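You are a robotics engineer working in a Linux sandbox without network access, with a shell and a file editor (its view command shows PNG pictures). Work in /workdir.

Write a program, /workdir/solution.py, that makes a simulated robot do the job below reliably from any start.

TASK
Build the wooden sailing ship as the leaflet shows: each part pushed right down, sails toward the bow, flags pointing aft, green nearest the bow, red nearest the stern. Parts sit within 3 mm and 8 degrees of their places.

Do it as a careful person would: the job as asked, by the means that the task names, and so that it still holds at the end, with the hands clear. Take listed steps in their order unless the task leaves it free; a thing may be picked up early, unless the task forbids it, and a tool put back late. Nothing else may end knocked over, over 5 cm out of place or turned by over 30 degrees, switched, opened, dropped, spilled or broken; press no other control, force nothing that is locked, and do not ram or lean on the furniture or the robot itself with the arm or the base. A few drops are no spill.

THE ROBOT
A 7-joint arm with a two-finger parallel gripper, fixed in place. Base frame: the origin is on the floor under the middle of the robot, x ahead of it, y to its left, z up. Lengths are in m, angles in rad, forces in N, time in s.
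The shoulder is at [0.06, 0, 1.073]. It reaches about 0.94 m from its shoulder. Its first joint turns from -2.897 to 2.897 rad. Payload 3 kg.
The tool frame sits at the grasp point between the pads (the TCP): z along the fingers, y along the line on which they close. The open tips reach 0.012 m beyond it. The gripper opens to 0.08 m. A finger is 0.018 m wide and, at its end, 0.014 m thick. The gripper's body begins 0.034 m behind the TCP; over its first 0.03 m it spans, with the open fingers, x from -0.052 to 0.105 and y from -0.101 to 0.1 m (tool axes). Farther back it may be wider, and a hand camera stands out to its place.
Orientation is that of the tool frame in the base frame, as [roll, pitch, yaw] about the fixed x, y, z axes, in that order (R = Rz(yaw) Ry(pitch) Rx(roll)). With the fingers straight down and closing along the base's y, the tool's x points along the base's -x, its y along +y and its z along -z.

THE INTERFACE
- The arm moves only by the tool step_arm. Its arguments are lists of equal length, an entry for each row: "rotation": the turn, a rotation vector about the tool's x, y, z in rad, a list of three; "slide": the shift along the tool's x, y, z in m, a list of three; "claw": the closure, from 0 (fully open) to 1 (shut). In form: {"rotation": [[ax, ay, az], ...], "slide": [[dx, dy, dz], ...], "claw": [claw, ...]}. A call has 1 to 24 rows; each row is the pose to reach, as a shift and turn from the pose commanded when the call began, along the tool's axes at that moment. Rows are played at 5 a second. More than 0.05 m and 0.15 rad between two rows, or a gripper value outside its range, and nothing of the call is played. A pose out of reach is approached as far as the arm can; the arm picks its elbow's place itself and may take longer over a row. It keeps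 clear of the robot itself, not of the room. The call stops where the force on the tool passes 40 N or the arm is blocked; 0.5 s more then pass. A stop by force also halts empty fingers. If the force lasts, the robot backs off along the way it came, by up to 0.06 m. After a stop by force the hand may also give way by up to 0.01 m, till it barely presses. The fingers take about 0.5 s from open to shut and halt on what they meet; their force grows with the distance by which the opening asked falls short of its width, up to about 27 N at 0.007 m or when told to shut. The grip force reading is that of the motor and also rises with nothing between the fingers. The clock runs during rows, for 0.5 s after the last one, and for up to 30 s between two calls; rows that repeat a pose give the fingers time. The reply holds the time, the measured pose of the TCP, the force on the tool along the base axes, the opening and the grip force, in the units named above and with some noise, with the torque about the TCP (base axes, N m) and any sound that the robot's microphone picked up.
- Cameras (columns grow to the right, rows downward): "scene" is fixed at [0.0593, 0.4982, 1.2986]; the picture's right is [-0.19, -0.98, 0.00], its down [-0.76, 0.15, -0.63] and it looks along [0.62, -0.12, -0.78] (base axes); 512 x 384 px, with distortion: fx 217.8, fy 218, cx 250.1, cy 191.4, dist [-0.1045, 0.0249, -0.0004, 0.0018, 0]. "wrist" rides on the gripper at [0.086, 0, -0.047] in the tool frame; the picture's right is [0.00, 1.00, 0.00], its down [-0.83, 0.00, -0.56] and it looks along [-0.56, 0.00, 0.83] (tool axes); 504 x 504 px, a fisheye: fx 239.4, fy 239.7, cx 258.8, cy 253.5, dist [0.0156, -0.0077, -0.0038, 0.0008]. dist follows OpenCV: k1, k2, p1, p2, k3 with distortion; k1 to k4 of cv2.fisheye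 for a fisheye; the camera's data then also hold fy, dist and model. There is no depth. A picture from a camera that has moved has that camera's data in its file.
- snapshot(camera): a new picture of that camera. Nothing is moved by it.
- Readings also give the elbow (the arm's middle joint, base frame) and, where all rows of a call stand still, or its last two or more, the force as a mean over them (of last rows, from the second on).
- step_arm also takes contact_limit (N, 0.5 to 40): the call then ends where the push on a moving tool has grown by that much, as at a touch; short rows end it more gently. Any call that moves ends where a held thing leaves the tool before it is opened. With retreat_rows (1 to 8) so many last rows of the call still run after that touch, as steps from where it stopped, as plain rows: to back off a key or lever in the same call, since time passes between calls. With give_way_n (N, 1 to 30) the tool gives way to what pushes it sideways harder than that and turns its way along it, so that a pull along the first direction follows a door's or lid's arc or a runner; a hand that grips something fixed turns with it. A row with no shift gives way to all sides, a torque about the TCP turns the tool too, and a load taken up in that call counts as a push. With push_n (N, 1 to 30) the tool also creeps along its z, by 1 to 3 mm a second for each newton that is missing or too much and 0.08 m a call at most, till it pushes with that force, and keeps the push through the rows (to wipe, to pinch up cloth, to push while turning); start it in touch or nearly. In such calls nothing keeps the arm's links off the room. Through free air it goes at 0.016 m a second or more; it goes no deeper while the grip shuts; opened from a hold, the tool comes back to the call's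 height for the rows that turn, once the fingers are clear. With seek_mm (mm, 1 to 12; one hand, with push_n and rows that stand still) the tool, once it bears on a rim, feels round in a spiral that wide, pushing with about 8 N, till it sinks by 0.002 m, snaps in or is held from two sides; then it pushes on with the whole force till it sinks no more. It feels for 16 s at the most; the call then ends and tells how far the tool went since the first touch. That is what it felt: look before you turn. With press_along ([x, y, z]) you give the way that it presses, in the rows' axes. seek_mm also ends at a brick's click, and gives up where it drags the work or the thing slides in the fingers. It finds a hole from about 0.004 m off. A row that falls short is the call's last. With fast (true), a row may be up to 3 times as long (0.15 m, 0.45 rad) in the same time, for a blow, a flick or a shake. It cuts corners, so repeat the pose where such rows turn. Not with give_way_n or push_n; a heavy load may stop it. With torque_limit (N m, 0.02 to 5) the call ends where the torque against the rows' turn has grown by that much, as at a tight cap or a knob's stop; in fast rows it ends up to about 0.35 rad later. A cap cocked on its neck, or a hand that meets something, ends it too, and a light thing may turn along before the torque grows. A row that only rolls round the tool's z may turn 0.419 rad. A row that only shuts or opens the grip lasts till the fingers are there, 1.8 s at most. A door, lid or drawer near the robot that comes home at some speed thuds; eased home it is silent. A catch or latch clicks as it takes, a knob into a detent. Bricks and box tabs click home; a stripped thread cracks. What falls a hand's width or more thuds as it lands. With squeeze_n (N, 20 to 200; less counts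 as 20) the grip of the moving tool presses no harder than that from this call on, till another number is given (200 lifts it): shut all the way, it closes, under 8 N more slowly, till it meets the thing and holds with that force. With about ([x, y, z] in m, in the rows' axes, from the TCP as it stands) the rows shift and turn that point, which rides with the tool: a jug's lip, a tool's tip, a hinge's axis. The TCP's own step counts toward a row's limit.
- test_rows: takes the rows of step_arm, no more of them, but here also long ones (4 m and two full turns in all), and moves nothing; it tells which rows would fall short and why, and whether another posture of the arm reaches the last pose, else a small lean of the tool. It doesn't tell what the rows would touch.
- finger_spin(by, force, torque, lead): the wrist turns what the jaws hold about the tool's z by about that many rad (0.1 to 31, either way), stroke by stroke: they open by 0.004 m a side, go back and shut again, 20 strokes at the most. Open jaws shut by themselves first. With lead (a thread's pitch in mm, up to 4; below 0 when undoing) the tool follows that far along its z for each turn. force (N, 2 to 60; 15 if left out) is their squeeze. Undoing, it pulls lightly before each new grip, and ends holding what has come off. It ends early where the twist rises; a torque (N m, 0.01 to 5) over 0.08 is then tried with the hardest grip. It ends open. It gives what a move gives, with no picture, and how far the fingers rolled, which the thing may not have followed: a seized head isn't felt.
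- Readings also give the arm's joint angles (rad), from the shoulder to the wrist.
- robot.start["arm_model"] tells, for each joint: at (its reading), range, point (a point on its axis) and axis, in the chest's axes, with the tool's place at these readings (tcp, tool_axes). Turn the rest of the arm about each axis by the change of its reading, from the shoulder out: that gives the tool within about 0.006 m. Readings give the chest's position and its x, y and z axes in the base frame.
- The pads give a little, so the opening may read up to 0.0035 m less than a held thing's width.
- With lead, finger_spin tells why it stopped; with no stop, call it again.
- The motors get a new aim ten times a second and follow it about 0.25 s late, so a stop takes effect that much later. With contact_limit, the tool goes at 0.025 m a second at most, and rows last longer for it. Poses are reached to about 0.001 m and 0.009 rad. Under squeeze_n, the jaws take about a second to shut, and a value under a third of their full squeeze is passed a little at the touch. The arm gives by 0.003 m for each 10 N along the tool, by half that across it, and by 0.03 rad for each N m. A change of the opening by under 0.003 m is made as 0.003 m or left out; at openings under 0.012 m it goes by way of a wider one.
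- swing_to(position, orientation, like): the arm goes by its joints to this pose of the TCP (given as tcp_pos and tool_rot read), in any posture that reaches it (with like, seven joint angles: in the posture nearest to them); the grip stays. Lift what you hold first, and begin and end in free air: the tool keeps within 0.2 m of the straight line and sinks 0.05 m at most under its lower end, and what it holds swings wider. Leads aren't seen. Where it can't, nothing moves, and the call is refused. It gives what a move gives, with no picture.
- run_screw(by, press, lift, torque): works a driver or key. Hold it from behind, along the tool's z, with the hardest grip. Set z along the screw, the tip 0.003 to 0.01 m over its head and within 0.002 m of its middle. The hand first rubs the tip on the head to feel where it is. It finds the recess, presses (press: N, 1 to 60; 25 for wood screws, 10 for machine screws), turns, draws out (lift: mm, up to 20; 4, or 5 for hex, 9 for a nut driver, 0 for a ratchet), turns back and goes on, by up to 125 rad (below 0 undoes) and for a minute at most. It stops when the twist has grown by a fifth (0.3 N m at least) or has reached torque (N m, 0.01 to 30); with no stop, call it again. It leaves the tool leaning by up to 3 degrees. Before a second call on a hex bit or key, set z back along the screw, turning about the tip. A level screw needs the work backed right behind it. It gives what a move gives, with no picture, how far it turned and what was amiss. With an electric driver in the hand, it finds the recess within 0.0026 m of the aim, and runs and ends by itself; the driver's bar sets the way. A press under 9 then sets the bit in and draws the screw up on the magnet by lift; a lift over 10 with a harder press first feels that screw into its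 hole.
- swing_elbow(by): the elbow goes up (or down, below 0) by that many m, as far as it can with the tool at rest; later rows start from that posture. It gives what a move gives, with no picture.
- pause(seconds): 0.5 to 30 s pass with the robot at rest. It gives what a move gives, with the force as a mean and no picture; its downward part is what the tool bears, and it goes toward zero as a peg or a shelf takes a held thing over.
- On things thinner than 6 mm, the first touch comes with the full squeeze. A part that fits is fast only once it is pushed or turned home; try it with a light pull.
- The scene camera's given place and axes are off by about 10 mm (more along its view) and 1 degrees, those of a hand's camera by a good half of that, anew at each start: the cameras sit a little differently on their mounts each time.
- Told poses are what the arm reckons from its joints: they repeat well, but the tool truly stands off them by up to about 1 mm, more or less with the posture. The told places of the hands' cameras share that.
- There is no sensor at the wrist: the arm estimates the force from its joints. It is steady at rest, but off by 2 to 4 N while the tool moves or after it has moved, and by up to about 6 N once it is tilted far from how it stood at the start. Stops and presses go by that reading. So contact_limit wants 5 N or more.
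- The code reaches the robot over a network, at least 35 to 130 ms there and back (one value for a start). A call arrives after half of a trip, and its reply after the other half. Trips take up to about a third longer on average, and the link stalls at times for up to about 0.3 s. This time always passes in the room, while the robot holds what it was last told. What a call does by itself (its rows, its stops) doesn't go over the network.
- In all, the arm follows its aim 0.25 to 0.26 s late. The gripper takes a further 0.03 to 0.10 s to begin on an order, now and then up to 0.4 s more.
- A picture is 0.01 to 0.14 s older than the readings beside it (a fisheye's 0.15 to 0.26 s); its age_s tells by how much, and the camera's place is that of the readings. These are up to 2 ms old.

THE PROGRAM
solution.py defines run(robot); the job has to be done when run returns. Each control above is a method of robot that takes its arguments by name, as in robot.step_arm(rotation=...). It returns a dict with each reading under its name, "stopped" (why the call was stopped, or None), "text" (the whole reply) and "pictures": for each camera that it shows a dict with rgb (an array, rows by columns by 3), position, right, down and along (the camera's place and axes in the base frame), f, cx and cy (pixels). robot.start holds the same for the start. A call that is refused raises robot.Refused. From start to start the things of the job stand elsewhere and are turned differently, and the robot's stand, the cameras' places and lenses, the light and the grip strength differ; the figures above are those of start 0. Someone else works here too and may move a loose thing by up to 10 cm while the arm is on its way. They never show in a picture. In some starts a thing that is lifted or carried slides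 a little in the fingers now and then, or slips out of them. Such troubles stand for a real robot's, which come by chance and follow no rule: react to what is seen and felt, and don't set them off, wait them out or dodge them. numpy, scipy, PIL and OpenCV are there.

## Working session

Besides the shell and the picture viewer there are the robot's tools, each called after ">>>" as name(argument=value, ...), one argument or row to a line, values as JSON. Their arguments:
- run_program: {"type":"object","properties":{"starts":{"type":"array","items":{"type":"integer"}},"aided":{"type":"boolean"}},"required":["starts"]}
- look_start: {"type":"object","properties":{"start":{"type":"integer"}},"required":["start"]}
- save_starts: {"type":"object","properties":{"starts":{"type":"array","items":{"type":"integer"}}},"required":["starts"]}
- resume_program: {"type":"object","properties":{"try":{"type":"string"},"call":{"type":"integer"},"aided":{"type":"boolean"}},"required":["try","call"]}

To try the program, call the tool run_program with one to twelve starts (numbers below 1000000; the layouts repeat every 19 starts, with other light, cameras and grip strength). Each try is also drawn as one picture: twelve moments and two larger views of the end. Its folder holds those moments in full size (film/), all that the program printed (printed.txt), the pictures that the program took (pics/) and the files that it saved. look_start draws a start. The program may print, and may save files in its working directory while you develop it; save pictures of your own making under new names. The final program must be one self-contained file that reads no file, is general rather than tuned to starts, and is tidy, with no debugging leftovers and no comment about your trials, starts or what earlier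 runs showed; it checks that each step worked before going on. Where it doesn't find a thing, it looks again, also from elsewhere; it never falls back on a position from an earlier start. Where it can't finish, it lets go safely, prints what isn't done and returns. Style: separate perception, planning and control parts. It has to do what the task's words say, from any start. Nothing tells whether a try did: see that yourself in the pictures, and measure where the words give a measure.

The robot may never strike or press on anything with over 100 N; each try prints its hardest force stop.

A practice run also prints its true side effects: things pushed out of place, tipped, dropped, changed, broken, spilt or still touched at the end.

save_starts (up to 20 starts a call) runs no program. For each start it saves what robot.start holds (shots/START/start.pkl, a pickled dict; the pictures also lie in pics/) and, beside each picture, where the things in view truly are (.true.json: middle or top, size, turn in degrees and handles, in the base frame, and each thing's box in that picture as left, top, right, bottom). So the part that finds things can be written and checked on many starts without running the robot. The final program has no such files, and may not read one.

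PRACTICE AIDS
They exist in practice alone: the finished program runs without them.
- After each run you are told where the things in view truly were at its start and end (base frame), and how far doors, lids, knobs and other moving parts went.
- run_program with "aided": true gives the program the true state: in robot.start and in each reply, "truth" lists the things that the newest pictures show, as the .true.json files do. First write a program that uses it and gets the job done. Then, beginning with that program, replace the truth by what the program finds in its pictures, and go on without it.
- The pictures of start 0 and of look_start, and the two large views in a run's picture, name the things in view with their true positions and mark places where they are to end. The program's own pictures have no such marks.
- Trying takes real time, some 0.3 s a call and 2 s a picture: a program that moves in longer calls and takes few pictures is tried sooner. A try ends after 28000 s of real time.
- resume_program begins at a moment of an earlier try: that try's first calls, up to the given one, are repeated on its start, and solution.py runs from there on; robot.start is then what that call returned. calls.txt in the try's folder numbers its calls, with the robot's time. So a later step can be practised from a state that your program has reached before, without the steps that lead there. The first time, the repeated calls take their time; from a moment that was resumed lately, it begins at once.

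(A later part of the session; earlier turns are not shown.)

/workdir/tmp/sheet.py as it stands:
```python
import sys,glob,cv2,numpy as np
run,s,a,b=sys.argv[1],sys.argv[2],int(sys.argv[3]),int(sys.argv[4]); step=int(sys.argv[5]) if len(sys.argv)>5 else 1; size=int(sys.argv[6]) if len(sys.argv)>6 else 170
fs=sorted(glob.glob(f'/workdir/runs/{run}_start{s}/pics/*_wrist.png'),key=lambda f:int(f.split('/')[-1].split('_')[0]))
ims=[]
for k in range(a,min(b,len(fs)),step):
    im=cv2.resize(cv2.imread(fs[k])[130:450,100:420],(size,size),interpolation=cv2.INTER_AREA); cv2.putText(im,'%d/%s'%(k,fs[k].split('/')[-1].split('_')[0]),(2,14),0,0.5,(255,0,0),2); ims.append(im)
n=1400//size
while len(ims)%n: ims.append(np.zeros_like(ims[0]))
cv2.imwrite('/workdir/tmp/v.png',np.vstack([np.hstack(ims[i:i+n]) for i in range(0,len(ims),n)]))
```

```bash
cd /workdir; cat src/k_look.py src/e3_track.py
```

```text
# =============================================================================
# Control: going places and looking
# =============================================================================

class Scout:
    """Takes the hand over the things on the bench, and keeps the scene up to date with what the camera shows."""

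    def __init__(self, arm, kin, scene):
        self.arm, self.kin, self.scene = arm, kin, scene
        self.rng = np.random.default_rng(0)
        self.hold, self.surveyed = None, False
        self.suspects = []  # places near which a thing has gone missing

    def travel(self, goal):
        """Takes the hand to the goal, or as near above it as is safe; tells whether that is within reach."""
        arm, obstacles = self.arm, self.scene.obstacles(more=self.scene.as_seated(self.scene.ever_filled))
        for _ in range(3):
            poses = route(self.kin, obstacles, arm.aim, arm.joints, goal, self.hold and self.hold.body())
            if poses is None:
                return False
            try:
                if gap(poses[0], arm.aim)[0] > 2 * MM:
                    arm.move(poses[0])
                if self.kin.elbow_sag(arm.joints) > 0.02:
                    log("  elbow", arm.joints)  #DBG
                    arm.raise_elbow()
                arm.follow(poses, arm.FAST)
                return True
            except FellShort:
                log("  untangle", arm.joints)  #DBG
                arm.raise_elbow()
        return False

    def look(self):
        view = self.arm.look()
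        if self.hold:
            self.hold.follow(view)
        return view

    def tour(self, goals):
        return [self.look() for goal in goals if self.travel(goal)]

    def camera_at(self, eye, yaw, dip):
        """The tool's pose in which the camera is at the eye and looks toward yaw, down by dip."""
        along, right = level(yaw) * np.cos(dip) - EZ * np.sin(dip), level(yaw + np.pi / 2)
        return pose(np.array([right, np.cross(along, right), along]).T, eye) @ inverse(self.arm.mount)

    def within_reach(self, eye, reach=0.68):
        outward = (eye - self.kin.shoulder) * (1, 1, 0)
        return eye - unit(outward) * max(0, np.linalg.norm(outward) - reach)

    def both_sides(self, tool):
        """Views from either side of a pose of the tool, or from the pose itself where those are out of reach."""
        side = 0.04 * unit(tool[:3, 1] * (1, 1, 0))
        side *= np.sign((self.arm.tool[:3, 3] - tool[:3, 3]) @ side) or 1
        views = self.tour([shifted(tool, side), shifted(tool, -side)])
        return views if len(views) == 2 else views + self.tour([tool])

    def aimed_at(self, centre, eye, yaw):
        """The tool's pose for a view of the centre from the eye, or from as near to there as the arm reaches."""
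        eyes = [self.within_reach(eye, reach) for reach in np.arange(0.72, 0.45, -0.03)]
        dips = [np.arctan2(eye[2] - BENCH_Z, (centre - eye) @ level(yaw)) for eye in eyes]
        tools = [self.camera_at(eye, yaw, np.clip(dip, 48 * DEG, 80 * DEG)) for eye, dip in zip(eyes, dips)]
        return tools[self.kin.solve(tools, margin=0.2)[1].argmax()]

    def around(self, centre, height=0.21):
        """Views of a place from all sides."""
        yaw = heading(centre - self.kin.shoulder)
        places = [(-0.14, 0), (-0.05, 0.12), (0.08, 0.08), (0, 0), (0.08, -0.08), (-0.05, -0.12)]
        eyes = [(*centre[:2], BENCH_Z + height) + turn(EZ * yaw) @ (x, y, 0) for x, y in places]
        return self.tour(self.aimed_at(centre, eye, yaw) for eye in eyes)

    def high_up(self, angle):
        """The tool's pose for a view from high above, in this direction from the robot."""
        return self.camera_at(0.42 * level(angle) + 1.13 * EZ, angle, 68 * DEG)

    def overview(self, angles):
        """Views from high above, in these directions from the robot."""
        angles = sorted(angles, reverse=heading(self.arm.tool[:3, 3]) > np.mean(angles))
        return self.tour(map(self.high_up, angles))

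    def find_ship(self):
        """Finds the bench and the hull, and from the hull how the camera sits on the hand."""
        scene = self.scene
        for angles in ((0, 40, 80), (100, 60, 20, -20), (-40, 10, 50, 120)):
            views = self.overview(np.multiply(angles, DEG))
            scene.bench = find_bench(views, self.rng)
            scene.hull = find_hull(views, scene.bench, self.rng)
            if scene.hull:
                along, across, _ = scene.on_bench(scene.hull.pose[:3, 3])
                scene.fixtures = [Thing(LEAFLET, scene.bench @ pose(None, (along + x, across + 0.11, 0))) for x in (-0.2, 0.2)]
                View.mount_error = np.eye(4)
                support = calibrate_on(scene.hull, self.tour(self.hull_viewpoints()), self.rng)
                log("hull %.2f" % support, show(scene.hull.pose), show(View.mount_error))  #DBG
                if support > 0.6:
                    return
        raise Stuck("the hull was not found")

    def hull_viewpoints(self):
        for yaw, dip, x in ((-90, 65, -0.03), (-45, 75, 0.02), (0, 56, -0.03), (0, 80, 0.04),
                            (45, 75, -0.07), (90, 65, 0), (135, 60, 0), (180, 55, 0)):
            yaw, dip = heading(self.scene.bench[:3, 1]) + yaw * DEG, dip * DEG
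            eye = apply(self.scene.hull.pose, (x, 0, 0.076)) - 0.19 * (level(yaw) * np.cos(dip) - EZ * np.sin(dip))
            yield self.camera_at(eye, yaw, dip)

    def sweep(self, shift=0.0):
        """Views of the whole work place, in three rows along the bench."""
        bench = self.scene.bench
        middle, hand = self.scene.on_bench([self.scene.hull.middle, self.arm.tool[:3, 3]])[:, 0]
        places, facing = middle + shift + np.linspace(0.48, -0.48, 7) * (np.sign(hand - middle) or 1), heading(bench[:3, 1])
        goals = []
        for across, height, dip in ((0.26, 0.28, 66), (0.11, 0.28, 66), (-0.04, 0.23, 56)):
            for eye in (self.within_reach(apply(bench, (along, across, height))) for along in places):
                goals.append(self.camera_at(eye, facing + np.clip(heading(eye) - facing, -0.5, 0.5) / 2, dip * DEG))
            places = places[::-1]
        return self.tour(goals)

    def survey(self):
        """Finds everything on the bench."""
        scene = self.scene
        self.find_ship()
        views = self.sweep()
        self.follow_ship(nearest_views(views, scene.hull.middle, 4))
        leaflet = find_leaflet(views, scene.bench, scene.hull, self.rng)
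        scene.fixtures = [leaflet] if leaflet else scene.fixtures
        volume = self.discover(views, scene.centre, (0.66, 0.33))
        scene.clutter, self.surveyed = find_clutter(volume, scene.things), True

    def discover(self, views, centre, reach, on_deck=False):
        """Looks for the things that are lacking, so far to either side of the centre, along and across the bench."""
        scene = self.scene
        middle = scene.on_bench(centre)[:2]
        low, high = np.maximum(middle - reach, (-9, -0.066)), np.maximum(middle + reach, (-9, 0.1))
        volume = Volume(scene.bench, (*low, 0), (*high, 0.3 if on_deck else 0.15), views, [] if on_deck else scene.ship)
        for thing in scene.things:
            volume.erase(thing)
        found = find_things(volume, scene.lacking(), views, scene.things, self.rng)
        for thing in found:
            if thing.kind in PARTS:
                thing.pose = squared(thing.kind, refitted(thing, nearest_views(views, thing.middle, 6), scene.things + found).pose)
        scene.add(found)
        log("found", [desc(t) for t in found] if len(found) < 5 else len(found), "lacking", [k.name for k in scene.lacking()])  #DBG
        return volume

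    def search(self, centre):
        """Looks round a place for what has been moved or has fallen."""
        log("search", centre)  #DBG
        views = self.around(centre)
        self.audit(views, centre)
        if np.linalg.norm((self.scene.hull.middle - centre)[:2]) < 0.3 and self.follow_ship(views):
            self.audit_seats(views)
        self.suspects = [place for place in self.suspects if np.linalg.norm((place - centre)[:2]) > 0.06]
        by_the_hull = self.scene.hull.clearance(np.array([[*centre[:2], BENCH_Z + 0.05]]))[0] < 0.12
        for on_deck in (False, True):
            if self.scene.lacking() and (by_the_hull or not on_deck):
                self.discover(views, centre, (0.18, 0.18), on_deck)

    def search_suspects(self):
        for _ in range(len(self.suspects)):
            if self.suspects:
                self.search(self.suspects.pop())

    def search_everywhere(self):
        scene = self.scene
        views = self.sweep(self.rng.uniform(-0.08, 0.08))
        self.audit(views, scene.hull.middle, np.inf)
        self.follow_ship(nearest_views(views, scene.hull.middle, 4))
        self.audit_seats(views)
        self.discover(views, scene.centre, (0.7, 0.33))

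    def lose(self, thing):
        self.scene.remove(thing)
        self.suspects.append(thing.middle)

    def screens(self, view, thing):
        """Whatever may hide the thing in the view."""
        return [other for other in self.scene.things if other is not thing] + ([self.hold.body(view.tool)] if self.hold else [])

    def clear_views(self, thing, views, share=0.7):
        return [view for view in nearest_views(views, thing.middle, 4) if np.linalg.norm(view.eye - thing.middle) < 0.33
                and share_in_view(thing, view, neighbours(thing, self.screens(view, thing), 0.12)) > share]

    def sighting(self, thing, views, spread=(2 * MM,) * 3 + (0.05,) * 3, reaches=(5, 3, 2)):
        """The thing as the views show it near where it is believed to be."""
        return settle(Thing(thing.kind, thing.pose), views, self.screens(views[-1], thing), reaches, spread)

    def audit(self, views, centre, reach=0.22):
        """Checks that the things near a place are still where they were; tells whether they all are."""
        present = np.linalg.norm((self.scene.hull.middle - centre)[:2]) > reach + 0.1 or self.follow_ship(views, False)
        for thing in self.scene.loose + self.scene.fixtures:
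            near = thing.kind is not LEAFLET and np.linalg.norm((thing.middle - centre)[:2]) < reach
            if near and (clear := self.clear_views(thing, views)):
                if (merit := self.sighting(thing, clear).merit) < 0.35: log("  audit", desc(thing), "%.2f" % merit, len(clear))  #DBG
                if self.sighting(thing, clear).merit < 0.15:
                    self.lose(thing)
                    present = False
        return present

    def sits(self, part, views):
        """Whether the views agree with a part of the ship being in its place."""
        seen = self.sighting(part, views)
        apart, angle = gap(seen.pose, part.pose)
        log("  sits", desc(part), "%.2f" % seen.merit, len(views), show(inverse(part.pose) @ seen.pose), off_truth(part))  #DBG
        return seen.merit > 0.13 and (seen.merit < 0.5 or apart < 7 * MM and angle < 12 * DEG)

    def audit_seats(self, views):
        """Checks which seats are filled, as far as the views show them. What bears a part that sits must sit too."""
        scene, bearing, seats = self.scene, set(), list(itertools.chain(*STEPS))
        for seat in filter(scene.seated.get, seats[::-1]):
            part = scene.seated[seat]
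            clear = [] if seat in bearing else self.clear_views(part, views)
            if seat in bearing or len(clear) > 1 and self.sits(part, clear):
                bearing.add(seat.base)
            elif len(clear) > 1:
                log("UNSEAT", seat.name)  #DBG
                scene.unseat(seat)
                self.suspects.append(part.middle)
        for seat in seats:
            if seat not in scene.seated and scene.lacking()[seat.kind] and (seat.base is None or seat.base in scene.seated):
                for part in (Thing(seat.kind, scene.hull.pose @ T) for T in seat.poses):
                    least = 0.35 if seat in scene.ever_filled else 0.55
                    clear = self.clear_views(part, views, 0.4)
                    if clear and self.sighting(part, clear).merit > least and self.sits(part, clear):
                        scene.fill(seat, part)
                        break

    def follow_ship(self, views, closely=True):
        """Tells whether the ship is still where it was, and finds it anew if not. Close views also refine its pose."""
        scene = self.scene
        views = [view for view in views if share_in_view(scene.hull, view, []) > 0.4]
        if not views:
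            return True
        hull = self.sighting(scene.hull, views, (2 * MM,) * 3 + (0.02,) * 3)
        apart, _ = gap(hull.pose, scene.hull.pose)
        if hull.merit < 0.45 or apart > 2 * MM: log("  hull %.2f" % hull.merit, closely, show(inverse(scene.hull.pose) @ hull.pose))  #DBG
        if hull.merit < 0.3 or apart > 6 * MM:
            return self.find_ship_again()
        if closely:
            scene.move_ship(hull.pose)
        return True

    def find_ship_again(self):
        """Looks for the ship from high above; tells whether it has stayed where it was."""
        scene, before = self.scene, self.scene.hull.pose
        views = self.overview(heading(scene.hull.middle) + np.array([-25, 0, 25]) * DEG)
        rough = find_hull(views, scene.bench, self.rng, before)
        tried = []
        for start in [before] + [rough.pose] * bool(rough):
            for _ in range(2):
                scene.move_ship(start)
                tried.append(self.sighting(scene.hull, views, (0.01,) * 3 + (0.05,) * 3, (8, 5, 3, 2)))
                start = tried[-1].pose
        hull = max(tried, key=lambda thing: thing.merit)
        log("  hull again", ["%.2f" % t.merit for t in tried], show(inverse(before) @ hull.pose))  #DBG
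        scene.move_ship(hull.pose if hull.merit > 0.35 else before)
        if hull.merit <= 0.35:
            raise Trouble("the hull is not to be seen")
        apart, angle = gap(hull.pose, before)
        return apart < 6 * MM and angle < 2 * DEG


# =============================================================================
# Perception: keeping track of things that are known
# =============================================================================

def share_in_view(body, view, others):
    points = body.skin[:80]
    shown = view.shows(points)
    for other in others:
        shown &= ~other.hides(view.eye, points)
    return shown.mean()


def at_rest(thing):
    """The nearest pose in which the part can stay on the bench or in a rack, or None if there is none near."""
    slots = {place[2] for rack in RACKS for kind, place in rack.slots if kind is thing.kind}
    rests = [T for T, _ in thing.kind.rests] + [pose(None, EZ * height * MM) for height in slots]
    poses = [at_rest_about(thing.pose, rest, thing.kind.centre) for rest in rests]
    misfits = [max(apart / (5 * MM), angle / (9 * DEG)) for apart, angle in (gap(at, thing.pose) for at in poses)]
    return poses[np.argmin(misfits)] if min(misfits) < 1 else None


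def refitted(thing, views, others, rng=None):
    """The part as the views show it, at rest if that fits them. With rng, other turns and places nearby are tried too."""
    others = [other for other in others if other is not thing]
    best = settle(Thing(thing.kind, thing.pose), views, others, spread=(3 * MM,) * 3 + (0.08,) * 3)
    if rng:
        variant = best_variant(thing, views, others, rng, 2 if best.merit > 0.55 else 12)
        best = variant if variant.merit > best.merit + 0.03 else best
    if (rest := at_rest(best)) is not None:
        resting = settle(Thing(thing.kind, rest), views, others, (3, 2), (2 * MM, 2 * MM, 0.5 * MM, 0.003, 0.003, 0.1))
        best = resting if resting.merit > best.merit - 0.05 else best
    return best


def foot_edges(view, body, others):
    points, tangents = visible_edges(view, body, others)
    return points[points[:, 2] < 30 * MM], tangents[points[:, 2] < 30 * MM]


def mast_correction(view, held, seated):
    """The level shift that a mast needs beyond what is believed, going by its foot and its hole in one picture.

    held and seated are its believed poses, now and in the hole. The picture is trusted a little more than the belief.
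    """
    foot, mouth, spread = Body(held.shape, held.pose), Body(MAST_HOLE, seated), (2 * MM,) * 2 + (1e-6,) * 4
    supports = fit(foot, [view], [], (4, 3, 2), spread, edges=foot_edges), fit(mouth, [view], [foot], (4, 3, 2), spread)
    log("  hole %.2f %.2f" % supports, *[(np.array([[level(heading(view.tool[:3, 1]) - np.pi / 2)], [level(heading(view.tool[:3, 1]))]]) @ d[:3, 3] / MM).ravel().round(1) for d in (mouth.pose - seated, foot.pose - held.pose)])  #DBG
    return ((mouth.pose - seated) - (foot.pose - held.pose))[:3, 3] * (0.7 if min(supports) > 0.4 else 0)


class Hold:
    """A part between the pads; at is its pose in the tool's frame.

    One picture hardly tells how far away a part is. Its outline is therefore traced while its pose is known,
    and later pictures are only compared with that.
    """

    def __init__(self, thing, open_view, shut_view, others):
        self.kind, self.at, self.merits = thing.kind, inverse(open_view.tool) @ thing.pose, []
        near_side = unit(apply(inverse(thing.pose), open_view.eye) * (1, 1, 0))
        self.stripe = (7 * near_side + np.outer(np.arange(8, 36, 0.25), EZ)) * MM
        self.swings, self.first_shading = lying_spar(thing.kind, thing.pose), self.shading(self.at, open_view)
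        self.trace(open_view)
        self.at = inverse(shut_view.tool) @ thing.pose
        self.pinch(shut_view, others)

    @property
    def grasp(self):
        return Grasps([inverse(self.at)], [self.opening + 0.5 * MM], [0.0])

    @property
    def square(self):
        """Whether the part is known to lie flat between the pads."""
        return self.sure and any(gap(at, self.at)[1] < 4 * DEG for at in self.pinched(self.kind.pinches))

    def body(self, tool=np.eye(4)):
        return Thing(self.kind, tool @ self.at)

    def pinched(self, pinches):
        """The poses that the part takes if the pads come to lie flat on one of the pinches."""
        for block, axis in blocks(pinches):
            side, middle = self.at[:3, axis] * np.sign(self.at[1, axis]), block.mean(1)
            if side[1] > 0.6 and abs(np.ptp(block[axis]) - self.opening - MM) < 2 * MM:
                flat = nudged(self.at, np.r_[0, 0, 0, turn_vector(aligning(side, EY))], apply(self.at, middle))
                yield shifted(flat, -EY * apply(flat, middle))

    def trace(self, view):
        body = self.body(view.tool)
        match = EdgeMatch(view, body, [], 2)
        world, gradient, offset, weight = match.terms(1.2)
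        plain = weight > 0.4 * match.weight
        world += gradient * (offset / np.sum(gradient ** 2, 1))[:, None]
        self.points, self.tangents = apply(inverse(body.pose), world[plain]), match.tangents[plain]

    def traced_edges(self, view, body, _):
        shown = view.shows(apply(body.pose, self.points))
        return self.points[shown], self.tangents[shown]

    def tracked(self, at, view, spread, frame, reaches=(3, 2)):
        """The part with its traced outline fitted to the view, beginning at this pose between the pads."""
        thing = Thing(self.kind, view.tool @ at)
        thing.merit = fit(thing, [view], [], reaches, spread, view.tool @ frame, self.traced_edges)
        return thing

    def shading(self, at, view):
        """How the brightness changes along the near side of a spar's foot, with the spar at this pose between the pads."""
        return unit(np.diff(np.log(sample(view.smooth, view.project(apply(view.tool @ at, self.stripe))).sum(-1).ravel() + 10)))

    def swung(self, at, view):
        """The pose turned about the grip as the view shows it, for a spar that was taken lying: it swings at any touch."""
        poses = [pose(turn(EY * angle * DEG)) @ at for angle in sorted(np.arange(-8, 8.1, 0.25), key=abs)]
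        likeness = [self.shading(at, view) @ self.first_shading for at in poses] if self.swings else [0]
        best = np.argmax(likeness)
        if best > 2: log("  swung %.2f %.2f" % (likeness[0], likeness[best]), show(poses[best] @ inverse(at)), off_truth(Thing(self.kind, view.tool @ poses[best])))  #DBG
        return poses[best] if likeness[best] > 0.6 else at

    def pinch(self, view, others=(), slides=(0,)):
        """Finds how the part came to lie as the fingers shut; it may have slid down by so many mm."""
        self.opening = view.opening
        flat = list(self.pinched(self.kind.pinches))
        seen = [self.tracked(self.swung(at, view), view, (0.7 * MM, 0.5 * MM, 0.7 * MM, 0.003, 0.02, 0.003), np.eye(4))
                for at in flat if gap(at, self.at)[1] < 8 * DEG]
        if not seen or seen[0].merit < 0.45:
            starts = [shifted(view.tool @ at, -slide * MM * EZ)
                      for at in (*flat, *self.pinched(self.kind.ends), self.at) for slide in slides]
            seen = [settle(Thing(self.kind, at), [view], others, spread=(MM, MM, MM, 0.05, 0.05, 0.1), frame=view.tool)
                    for at in starts]
        best = max(seen, key=lambda thing: thing.merit)
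        log("  pinch %.2f open %.1f" % (best.merit, self.opening / MM), len(seen), show(inverse(view.tool) @ best.pose @ inverse(self.at)))  #DBG
        self.at, self.sure = inverse(view.tool) @ best.pose, best.merit > 0.45
        self.trace(view)

    def follow(self, view):
        """Looks whether the part has slid or turned between the pads."""
        if abs(view.opening - self.opening) > MM:
            self.pinch(view, slides=range(0, 25, 3))
        down = unit(-view.tool[2, :3] * (1, 0, 1))
        frame, spread = pose(aligning(EZ, down)), (0.5 * MM, 0.1 * MM, 3 * MM, 0.001, 0.1, 0.001)
        stayed = self.tracked(self.at, view, (1e-6,) * 6, frame, (2,))
        slid = self.tracked(self.at, view, spread, frame)
        if slid.merit < 0.7:
            step = 3 * MM / (self.kind.shape.radius + np.linalg.norm(self.body().middle))
            starts = [nudged(self.at, np.r_[down * way * MM, EY * angle], np.zeros(3))
                      for way in range(-6, 13, 3) for angle in np.r_[-np.arange(step, 0.4, step), np.arange(0, 0.4, step)]]
            tried = sorted((self.tracked(at, view, spread, frame, (4,)) for at in starts), key=lambda thing: -thing.merit)
            tried = [self.tracked(inverse(view.tool) @ thing.pose, view, spread, frame) for thing in tried[:4]]
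            slid = max(slid, *tried, key=lambda thing: thing.merit - np.dot((8, 0.3), gap(thing.pose, stayed.pose)))
        if slid.merit > max(1.3 * stayed.merit, 0.3) + 0.1:
            log("  SLID %.2f %.2f" % (stayed.merit, slid.merit), show(inverse(view.tool) @ slid.pose @ inverse(self.at)), off_truth(slid))  #DBG
            self.at = inverse(view.tool) @ slid.pose
        self.at = self.swung(self.at, view)
        self.merits.append(max(stayed.merit, slid.merit))
```

```bash
cd /workdir; cat src/c_cam.py src/d_fit.py; cat src/b3_kinds.py
```

```text
# =============================================================================
# Perception: pictures
# =============================================================================

# Per material: ranges of log brightness against the bench, of hue in degrees and of saturation.
TONES = {BENCH: ((-0.5, 9), (-999, 999), (-9, 0.085)), PINE: ((-1.5, 9), (45, 69), (0.22, 0.9)),
         TEAK: ((-9, 9), (28, 60), (0.17, 9)), CLOTH: ((-1.3, 9), (57, 85), (0.09, 0.32)),
         DARK: ((-9, -0.7), (-999, 999), (-9, 0.35)), YELLOW: ((-9, 9), (64, 88), (0.3, 9)),
         RED: ((-9, 9), (-12, 16), (0.17, 9)), GREEN: ((-9, 9), (125, 215), (0.12, 9))}
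TONE_BLUR = (0.35, 8, 0.06)


def material_map(rgb):
    """For each pixel, how well it fits each material (0 to 255), whatever the light and the colour cast."""
    logs = np.log(rgb + 6)
    glaring = (rgb > 245).any(2) & (rgb > 215).all(2)
    pale = ~glaring & (logs[..., 2] > np.percentile(logs[::4, ::4, 2], 93) - 0.45)
    tone = cv2.transform(logs, np.array([[1 / 3, 1 / 3, 1 / 3], [1, -1, 0], [0, 1, -1]]))
    light, warm, green = cv2.split(tone - np.median(tone[pale][::7], 0))
    saturation = np.hypot(warm, green) * ~glaring
    plain = ((saturation < 0.05) & (light > -0.8)).astype(np.float32)
    light -= cv2.blur(plain * light, (41, 41)) / (cv2.blur(plain, (41, 41)) + 0.03)
    measures = light, (np.degrees(np.arctan2(green, warm)) + 90) % 360 - 90, saturation
    fits = np.empty(light.shape + (len(TONES),), np.uint8)
    for material, ranges in TONES.items():
        margins = [np.minimum(m - low, high - m) / blur for m, (low, high), blur in zip(measures, ranges, TONE_BLUR)]
        fits[..., material] = 255 * np.clip(np.minimum.reduce(margins) + 0.5, 0, 1)
    return fits


def camera_pose(picture):
    axes = np.array([picture["right"], picture["down"], picture["along"]], float).T
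    return pose(Rotation.from_matrix(axes).as_matrix(), picture["position"])


class View:
    """A picture of the hand's fisheye camera, with the tool's pose and opening at that moment."""

    mount_error = np.eye(4)

    def __init__(self, picture, tool, opening):
        self.told, self.tool, self.opening = camera_pose(picture), tool, opening
        self.focal = np.array([picture["f"], picture["fy"]], np.float32)
        self.centre = np.array([picture["cx"], picture["cy"]], np.float32)
        self.dist = np.array(picture["dist"], np.float32)
        self.rgb = np.asarray(picture["rgb"])
        self.hand = fingers_at(tool, opening) + [Body(PALM_FRONT, tool)]
        self._mask_made_for = None

    @property
    def camera(self):
        return self.told @ View.mount_error

    @property
    def eye(self):
        return self.camera[:3, 3]

    @property
    @functools.lru_cache(8)
    def smooth(self):
        return cv2.GaussianBlur(self.rgb.astype(np.float32), (0, 0), 0.55)

    def materials(self):
        return material_map(self.smooth)

    def lens(self):
        """The pixels inside the lens's circle."""
        inside = np.zeros(self.rgb.shape[:2], np.uint8)
        cv2.circle(inside, np.round(self.centre).astype(int), int(1.05 * self.focal[0]), 1, -1)
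        return np.pad(inside[4:-4, 4:-4], 4) > 0

    @property
    def mask(self):
        """The pixels that show the room rather than the hand."""
        if self._mask_made_for is not View.mount_error:
            hand = cv2.dilate(self.covered_by(self.hand).astype(np.uint8), np.ones((5, 5)))
            self._mask, self._mask_made_for = self.lens & (hand == 0), View.mount_error
        return self._mask

    @property
    def bare(self):
        """The pixels that surely show the bare bench."""
        return self.mask & (cv2.erode(np.ascontiguousarray(self.materials[..., BENCH]), np.ones((3, 3))) > 150)

    def covered_by(self, bodies):
        """The pixels in which the bodies appear."""
        covered = np.zeros(self.rgb.shape[:2], np.uint8)
        for body in bodies:
            for solid in body.shape.solids:
                local = apply(inverse(self.camera) @ body.pose, solid.wire)
                local = local[local[:, 2] > 0.1 * np.linalg.norm(local, axis=1)]
                if len(local) > 2:
                    ring = local[cv2.convexHull((local[:, :2] / local[:, 2:]).astype(np.float32), returnPoints=False)[:, 0]]
                    fine = np.linspace(ring, np.roll(ring, -1, 0), 8, endpoint=False, axis=1).reshape(-1, 3)
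                    cv2.fillPoly(covered, [np.round(self.pixels(fine) * 8).astype(np.int32)], 1, shift=3)
        return covered > 0

    def pixels(self, local):
        """Pixel of points that are given in the camera's own frame."""
        radius = np.sqrt(local[..., 0] ** 2 + local[..., 1] ** 2) + 1e-9
        angle = np.arctan2(radius, local[..., 2])
        square, k = angle * angle, self.dist
        scale = angle * (1 + square * (k[0] + square * (k[1] + square * (k[2] + square * k[3])))) / radius
        return local[..., :2] * scale[..., None] * self.focal + self.centre

    def project(self, points):
        return self.pixels(apply(inverse(self.camera).astype(points.dtype), points))

    def index(self, points):
        """Rows and columns of the pixels at which points appear."""
        pixels = (self.project(points) + 0.5).astype(np.int32)
        return pixels[..., 1].clip(0, self.rgb.shape[0] - 1), pixels[..., 0].clip(0, self.rgb.shape[1] - 1)

    def shows(self, points):
        """Whether points are inside the picture and not behind the hand."""
        at = self.index(points)
        shown = self.mask[at]
        close = np.flatnonzero(~shown & self.lens[at] & (np.linalg.norm(points - self.eye, axis=1) < 0.16))
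        for body in self.hand if len(close) else ():
            close = close[~body.hides(self.eye, points[close], 0.8 * MM)]
        shown[close] = True
        return shown


def sample(image, pixels):
    """Values of an image between its pixels; zero outside of it."""
    flat = pixels.reshape(-1, 2).astype(np.float32)
    padded = np.resize(flat, (len(flat) // 1024 + 1, 1024, 2))
    values = cv2.remap(image, padded, None, cv2.INTER_LINEAR)
    return values.reshape((-1,) + image.shape[2:])[:len(flat)].reshape(pixels.shape[:-1] + image.shape[2:])


# =============================================================================
# Perception: fitting shapes to the edges in pictures
# =============================================================================

def visible_edges(view, body, others):
    """Points and tangents, in the body's frame, of the edges that the view should show."""
    shape, eye = body.shape, view.camera[:3, 3]
    own_eye = apply(inverse(body.pose), eye)
    rays = unit(own_eye - shape.edge_points)
    left, right = np.sum(shape.edge_left * rays, 1), np.sum(shape.edge_right * rays, 1)
    keep = np.flatnonzero(((left > 0) != (right > 0)) | (shape.edge_sharp & (np.minimum(left, right) > 0.25)))
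    outward = unit(shape.edge_left[keep] + shape.edge_right[keep])
    lifted = shape.edge_points[keep] + 0.3 * MM * rays[keep] + 0.02 * MM * outward
    keep = keep[~shape.hides(own_eye, lifted, -0.05 * MM)]
    keep = keep[view.shows(apply(body.pose, shape.edge_points[keep]))]
    for other in others:
        if other is not body and len(keep):
            keep = keep[~other.hides(eye, apply(body.pose, shape.edge_points[keep]), 0.5 * MM)]
    return shape.edge_points[keep], shape.edge_tangents[keep]


class EdgeMatch:
    """Model edge points in one view, each with the picture's edges that lie across it within reach pixels."""

    def __init__(self, view, body, others, reach, edges=visible_edges):
        self.view, self.body = view, body
        self.points, self.tangents = edges(view, body, others)
        start = view.project(apply(body.pose, self.points))
        along = view.project(apply(body.pose, self.points + MM * self.tangents)) - start
        lengths = np.linalg.norm(along, axis=1)
        along = unit(along)
        self.across = along[:, ::-1] * (1, -1)
        self.origin = np.sum(start * self.across, 1)
        steps = np.arange(-reach - 1.0, reach + 1.1, 0.5)
        line = start[:, None] + steps[:, None] * self.across[:, None]
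        profile = sum(sample(view.smooth, line + k * along[:, None]) for k in (-0.9, 0, 0.9)) / 3
        slope = np.linalg.norm(profile[:, 2:] - profile[:, :-2], axis=2)
        shade = np.linalg.norm(profile[:, 2:] + profile[:, :-2], axis=2).mean(1, keepdims=True) / 2
        before, here, after = slope[:, :-2], slope[:, 1:-1], slope[:, 2:]
        peak = (here > before) & (here >= after)
        self.places = steps[2:-2] + 0.25 * np.where(peak, (after - before) / (2 * here - before - after + 1e-6), 0)
        contrast = here / (0.06 * shade + 3.0)
        self.strength = peak * contrast ** 4 / (1 + contrast ** 4) * contrast ** 0.3
        self.weight = np.minimum(lengths * body.shape.spacing / MM / 3, 1)

    def terms(self, tolerance):
        """World points, pixels per metre of their motion, offsets to the matched edges, and weights."""
        world = apply(self.body.pose, self.points)
        pixels = self.view.project(world[:, None] + 0.1 * MM * np.eye(4)[:, 1:])
        across = np.sum(pixels * self.across[:, None], 2)
        offsets = self.places + (self.origin - across[:, 0])[:, None]
        merit = self.strength / (1 + (offsets / tolerance) ** 2) ** 2
        best = np.arange(len(world)), merit.argmax(1)
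        return world, (across[:, 1:] - across[:, :1]) / (0.1 * MM), offsets[best], np.minimum(merit[best], 1) * self.weight

    def support(self):
        """How much of the model's outline the picture confirms, and how much was in view."""
        return self.terms(1.2)[3].sum(), self.weight.sum()


def twist_jacobian(world, gradient, pivot):
    return np.concatenate([gradient, np.cross(world - pivot, gradient)], 1)


def fit(body, views, others, reaches, spread, frame=None, edges=visible_edges):
    """Moves the body onto its edges in the views and returns the share of its outline that is confirmed.

    spread tells how far the pose may be off: three shifts and three turns in the frame, by default at the body's middle.
    """
    first, frame = body.pose, pose(None, body.middle) if frame is None else frame
    basis = np.kron(np.eye(2), frame[:3, :3])
    stiffness = basis @ np.diag(1 / np.square(spread)) @ basis.T
    drift = np.zeros(6)
    for reach in reaches:
        matches = [EdgeMatch(view, body, others, reach, edges) for view in views]
        for tolerance in (reach, 0.7 * reach, 0.5 * reach):
            world, gradient, offset, weight = (np.concatenate(x) for x in zip(*[m.terms(tolerance) for m in matches]))
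            J = twist_jacobian(world, gradient, frame[:3, 3] + drift[:3])
            drift += np.linalg.solve((J.T * weight) @ J + stiffness, (J.T * weight) @ offset - stiffness @ drift)
            body.pose = nudged(first, drift, frame[:3, 3])
    confirmed, seen = np.sum([m.support() for m in matches], 0)
    return confirmed / (seen + 3)


def calibrate(hull, views, others=()):
    """Finds how the camera truly sits on the hand, from views of the hull that differ in turn and tilt."""
    damping = np.diag(1 / np.square([0.02] * 3 + [0.05] * 3 + [0.01] * 3 + [0.02] * 3))
    standing = np.diag(1 / np.square([np.inf, np.inf, 0.1 * MM, 0.01 * DEG, 0.01 * DEG] + [np.inf] * 7))
    for reach in (9, 7, 5, 4, 3, 2, 2):
        matches = [EdgeMatch(view, hull, others, reach) for view in views]
        for tolerance in (reach, 0.7 * reach, 0.5 * reach):
            amiss = np.r_[0, 0, hull.pose[2, 3] - BENCH_Z, np.cross(EZ, hull.pose[:3, 2]), np.zeros(6)]
            normal, rhs = damping + standing, -standing @ amiss
            for match in matches:
                world, gradient, offset, weight = match.terms(tolerance)
                camera = match.view.camera
                by_mount = -twist_jacobian(apply(inverse(camera), world), gradient @ camera[:3, :3], 0)
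                J = np.concatenate([twist_jacobian(world, gradient, hull.pose[:3, 3]), by_mount], 1)
                normal += (J.T * weight) @ J
                rhs += (J.T * weight) @ offset
            step = np.linalg.solve(normal, rhs)
            hull.pose = nudged(hull.pose, step[:6])
            View.mount_error = View.mount_error @ pose(turn(step[9:]), step[6:9])
    confirmed, seen = np.sum([m.support() for m in matches], 0)
    return confirmed / seen




class Kind:
    """A kind of thing, of which the kit has count.

    alike: turns about its z, in degrees, after which it looks much the same.
    pinches: boxes whose faces the pads can hold, each with the axes along which they may close.
    ends: further such boxes, which do only to shift the part.
    flaps: such boxes at its foot, by which it can be rolled over when it lies upside down.
    centre: its centre of mass in mm, where that is not the middle of its surface.
    slots: for what stays on the bench, the kinds that it holds and their places in mm.
    """

    def __init__(self, name, shape, count, alike=(), pinches=(), ends=(), flaps=(), centre=None, slots=None):
        self.name, self.shape, self.count, self.alike = name, shape, count, alike
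        self.pinches, self.ends, self.flaps, self.slots = pinches, ends, flaps, slots
        self.centre = shape.skin_points.mean(0) if centre is None else np.multiply(centre, MM)
        self.rests = self.resting_poses() if slots is None else [(np.eye(4), 1.0)]

    def holds(self, other):
        return any(kind is other for kind, _ in self.slots or ())

    def resting_poses(self):
        """The poses in which it stays on a level top at z = 0, each with the tilt that would topple it."""
        rests = []
        for *outward, offset in ConvexHull(self.shape.outmost).equations:
            if all(T[2, :3] @ outward > -0.998 for T, _ in rests):
                T = pose(aligning(outward, -EZ), -offset * EZ)
                corners, (x, y, height) = apply(T, self.shape.outmost), apply(T, self.centre)
                support = ConvexHull(corners[corners[:, 2] < 0.7 * MM, :2], qhull_options="QJ")
                margin = -(support.equations @ (x, y, 1)).max()
                if margin > 0:
                    rests.append((shifted(T, (-x, -y, 0)), np.arctan2(margin, height)))
        return rests


def sail_kind(name, yard, head, foot, drop, centre):
    """It is held by its hub, or at need by the ends of its yard or by its cloth."""
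    ends = [((8, 14), sorted((side * head, side * yard)), (4, 10), "xz") for side in (-1, 1)]
    return Kind(name, sail_shape(yard, head, foot, drop), 3, (), [((-16.9, 7.9), 17.8, (0, 12), "y")], ends,
                [((18.5, 24.5), 24, (-0.53 * drop - 8, -0.53 * drop + 8), "x")], centre)


def shaft_holds(thickness, *middles):
    return [(*sizes, (z - 15, z + 15), axis) for z in middles for sizes, axis in (((5, thickness), "y"), ((thickness, 5), "x"))]


QUARTERS, ROUND = (90, 180, 270), (-30, 30)
CABIN = Kind("cabin", cabin_shape(), 1, QUARTERS, [(59.6, 57.5, (19, 30), "xy"), (56, 53.6, (0, 30), "z")])
BOAT = Kind("lifeboat", boat_shape(), 1, (), [(18, 22.6, (8, 17), "y")],
            [(36, 13, (0, 17), "z"), (30, 21, (2, 17), "y"), (58, 7, (10, 17), "x")])
HELM = Kind("helm", helm_shape(), 1, (90,), [(15.7, 15.7, (0, 13.9), "xy")], [(7, 24, (19, 31), "y"), (3, 18, (20, 35), "x")])
CANNON = Kind("cannon", cannon_shape(), 2, (180,), [(16.2, 21.5, (0, 11.6), "xy")],
              [(8, (-20, 10.7), (11, 21), "y"), (8, (-12, 10), (12, 19), "x")])
SHORT_MAST = Kind("short mast", mast_shape(112), 2, ROUND, [(8, 8, (86, 110), "xy")], shaft_holds(11.8, 33, 62))
LONG_MAST = Kind("long mast", mast_shape(132), 1, ROUND, [(8, 8, (106, 130), "xy")], shaft_holds(11.8, 33, 72))
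LARGE_SAIL = sail_kind("large sail", 63.8, 55, 61.8, 38.2, (4.8, 0, 2.5))
TOPMAST = Kind("topmast", topmast_shape(), 3, ROUND, [(8, 8, (62, 85), "xy")], shaft_holds(10.8, 41), centre=(0, 0, 27))
SMALL_SAIL = sail_kind("small sail", 47.8, 40.3, 45.4, 29.3, (2.9, 0, 4.2))
FLAGS = [Kind(f"{name} flag", flag_shape(colour), 1, QUARTERS, [(14.7, 14.7, (0, 15.7), "xy")], [((-9, 2), 3.4, (21, 35), "y")])
         for name, colour in (("green", GREEN), ("yellow", YELLOW), ("red", RED))]
PARTS = [CABIN, BOAT, HELM, CANNON, SHORT_MAST, LONG_MAST, LARGE_SAIL, TOPMAST, SMALL_SAIL, *FLAGS]
SAILS, MASTS = [LARGE_SAIL, SMALL_SAIL], [SHORT_MAST, LONG_MAST]
HULL = Kind("hull", hull_shape(), 1, slots=[])
LEAFLET = Kind("leaflet", leaflet_shape(), 1, slots=[])
RACKS = [Kind("mast rack", mast_rack_shape(), 1, slots=[(k, (x, 0, 7)) for k in MASTS for x in (-50, 0, 50)]),
         *(Kind(f"rack of the {k.name}s", sail_rack_shape(seat), 1, (180,), slots=[(k, (x, 0, seat)) for x in (-55, 0, 55)])
           for k, seat in ((LARGE_SAIL, 58.9), (SMALL_SAIL, 48.9)))]
SIBLINGS = {a: b for pair in (MASTS, SAILS, RACKS[1:]) for a, b in itertools.permutations(pair)}


def lying_spar(kind, at):
    return kind in (*MASTS, TOPMAST) and abs(at[2, 2]) < 0.7


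def racked(thing):
    return thing.kind in MASTS + SAILS and thing.pose[2, 2] > 0.98


class Thing(Body):
    """A thing of the kit, where it is believed to be."""

    def __init__(self, kind, at):
        super().__init__(kind.shape, at)
        self.kind, self.merit = kind, 0.0


class Seat:
    """A part's place on the hull or on the part in another seat (mm), and the turns (degrees) in which it may sit there.

    depth is the way that it slides from the first touch until it is right down.
    """

    def __init__(self, kind, where, place, turns, depth, base=None):
        self.kind, self.name, self.depth, self.base = kind, f"{kind.name} {where}".strip(), depth * MM, base
        self.place = np.multiply(place, MM) + (base.place if base else 0)
        self.poses = [pose(turn(EZ * angle * DEG), self.place) for angle in turns]


def leaflet_steps():
    """The seats in the order of the leaflet's steps; within a step the order is free."""
    any_turn, stations = (0, *QUARTERS), ("at the bow", "in the middle", "at the stern")
    cabin = Seat(CABIN, "", (-154, 0, DECK), (0,), 8)
    masts = [Seat(kind, where, (x, 0, DECK - 15), any_turn, 15)
             for kind, where, x in zip((SHORT_MAST, LONG_MAST, SHORT_MAST), stations, MAST_X)]
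    collars = [mast.kind.shape.size[2] / MM - 26 for mast in masts]
    topmasts = [Seat(TOPMAST, where, (0, 0, z + 12), any_turn, 14, mast) for where, z, mast in zip(stations, collars, masts)]
    return [[cabin],
            [Seat(BOAT, "", (-48, 0, DECK), (0, 180), 8), Seat(HELM, "", (12, 0, 30), (0, 180), 8, cabin)],
            [Seat(CANNON, "to starboard", (52, -24, DECK), (0,), 8), Seat(CANNON, "to port", (52, 24, DECK), (180,), 8)],
            masts,
            [Seat(LARGE_SAIL, where, (0, 0, z), (0,), 26, mast) for where, z, mast in zip(stations, collars, masts)],
            topmasts,
            [Seat(SMALL_SAIL, where, (0, 0, 62), (0,), 25, topmast) for where, topmast in zip(stations, topmasts)],
            [Seat(flag, "", (0, 0, 74), (0,), 13, topmast) for flag, topmast in zip(FLAGS, topmasts)]]


STEPS = leaflet_steps()
```

```bash
cd /workdir; sed -n 1,60p src/b2_parts.py; cat dev/rl.py | head -40; python tmp/sheet.py 035 242 38 50 1 330
```

```text
# =============================================================================
# The kit and the hand (mm). A part's origin is the foot of its socket or tenon, its x points to the bow.
# =============================================================================

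BENCH, PINE, TEAK, CLOTH, DARK, YELLOW, RED, GREEN, GREY = range(9)
BENCH_Z = 0.74
DECK = 70
MAST_X = (100, 0, -95)
RAIL = [(-191.3, 35.1), (-150, 41.4), (-95, 46.3), (-20, 48.7), (50, 47.6), (100, 42.6), (140, 33.5), (170, 20), (202, 1.5)]


def stud(x, y, foot, top, material=TEAK):
    """The kit's square peg with its bevelled end."""
    return peg(x, y, (8, 8, 5.7), (foot, top - 2, top), material)


def hole(x, width, z):
    return peg(x, 0, (width, width), (z - 0.05, z + 0.05), DARK, mark=True)


def hull_shape():
    deck = np.array(mirrored(RAIL, DECK)) * (0.995, 0.98, 1)
    plank = deck - 0.5 * EZ
    solids = [Solid([deck * (0.85, 0.4, 0.3), deck * (0.97, 0.93, 0.65), plank], DARK, outlined=False),
              Solid([plank, deck], PINE, outlined=False),
              box((-126, 136), 86, (0, 12), DARK, outlined=False),
              box((-110, 120), 30, (12, 25), DARK, outlined=False),
              rod((165, 0, 71.5), (245.5, 0, 97.7), 4, TEAK, 2.6)]
    solids += [stud(x, y, DECK, DECK + 8) for x, y in ((-170, 0), (-138, 0), (-58, 0), (-38, 0), (52, 24), (52, -24))]
    solids += [hole(x, 8.2, DECK) for x in MAST_X]
    rail = mirrored(RAIL, DECK + 1.4)
    return Shape(solids, 3 * MM, [rail + rail[:1]])


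def cabin_shape():
    return Shape([box(56, 53.6, (0, 26.6), GREY), box(59.6, 57.5, (26.6, 30), TEAK), stud(12, 0, 30, 38)], 2 * MM)


def boat_shape():
    rim = np.array(mirrored([(-29.3, 0), (-20.7, 8.5), (-9, 11.3), (9, 11.3), (20.7, 8.5), (29.3, 0)], 17))
    well = rim * (0.84, 0.72, 1)
    thwarts = [box((x - 2.1, x + 2.1), 15.4, (17, 17.4), PINE, mark=True) for x in (-11, 0, 11)]
    return Shape([Solid([rim * (0.8, 0.58, 0), rim - 1.5 * EZ, rim * (0.98, 0.95, 1)], TEAK),
                  Solid([well - 0.05 * EZ, well + 0.05 * EZ], GREY, mark=True, outlined=False), *thwarts])


def helm_shape():
    spokes = 9.5 * np.exp(1j * np.arange(9) * np.pi / 4)
    wheel = [rod((0, a.real, 25.4 + a.imag), (0, b.real, 25.4 + b.imag), 1.2, YELLOW, sides=4, outlined=False)
             for a, b in [*itertools.pairwise(spokes), *zip(1.26 * spokes[:4], 1.26 * spokes[4:8])]]
    rim = [(0, 10.5 * np.sin(a), 25.4 + 10.5 * np.cos(a)) for a in np.linspace(-2.4, 2.4, 13)]
    return Shape([box(15.7, 15.7, (0, 13.9), DARK), *wheel], MM, [rim])


def cannon_shape():
    return Shape([box(16.2, 21.5, (0, 11.6), DARK), rod((0, 10.4, 15.7), (0, -20, 17.8), 4.1, YELLOW, 3.5)], MM)


def mast_shape(length):
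    collar = length - 26
from common import *
import os
def rdir(run,start=None): return glob.glob(f'/workdir/runs/{run:03d}_start{"*" if start is None else start}')[0]
class Run:
    def __init__(s,run,start=None):
        s.dir=rdir(run,start); s.d=pickle.load(open(s.dir+'/state.pkl','rb'))
        s.files=sorted(glob.glob(f'{s.dir}/pics/*_wrist.png'),key=lambda f:int(f.split('/')[-1].split('_')[0]))
        s.files=s.files[len(s.files)-max(len(s.files)-1,0):]
        s.states=s.d['states']; View.mount_error=s.states[0]['mount_error']
    def v(s,p):
        "p as in the log (1-based: the picture just taken)"
        m=s.d['pics'][p-1]; v=View(vw.load(s.files[p-1]),m['tool'],m['opening']); v.truth=m['truth']; v.meta=m; return v
    def state(s,call): return [x for x in s.states if x['call']<=call][-1]
    def scene(s,call):
        st=s.state(call); sc=Scene(); kinds={k.name:k for k in RACKS+PARTS+[LEAFLET]}
        sc.bench,sc.hull,sc.failures=st['bench'],Thing(HULL,st['hull']),st['failures']
        sc.add([Thing(kinds[n],p) for n,p in st['things']]); sc.clutter=st['clutter']
        sc.seated.update({seat:Thing(seat.kind,st['seated'][seat.name]) for seats in STEPS for seat in seats if seat.name in st['seated']})
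        return sc
SEATS={s.name:s for seats in STEPS for s in seats}
```

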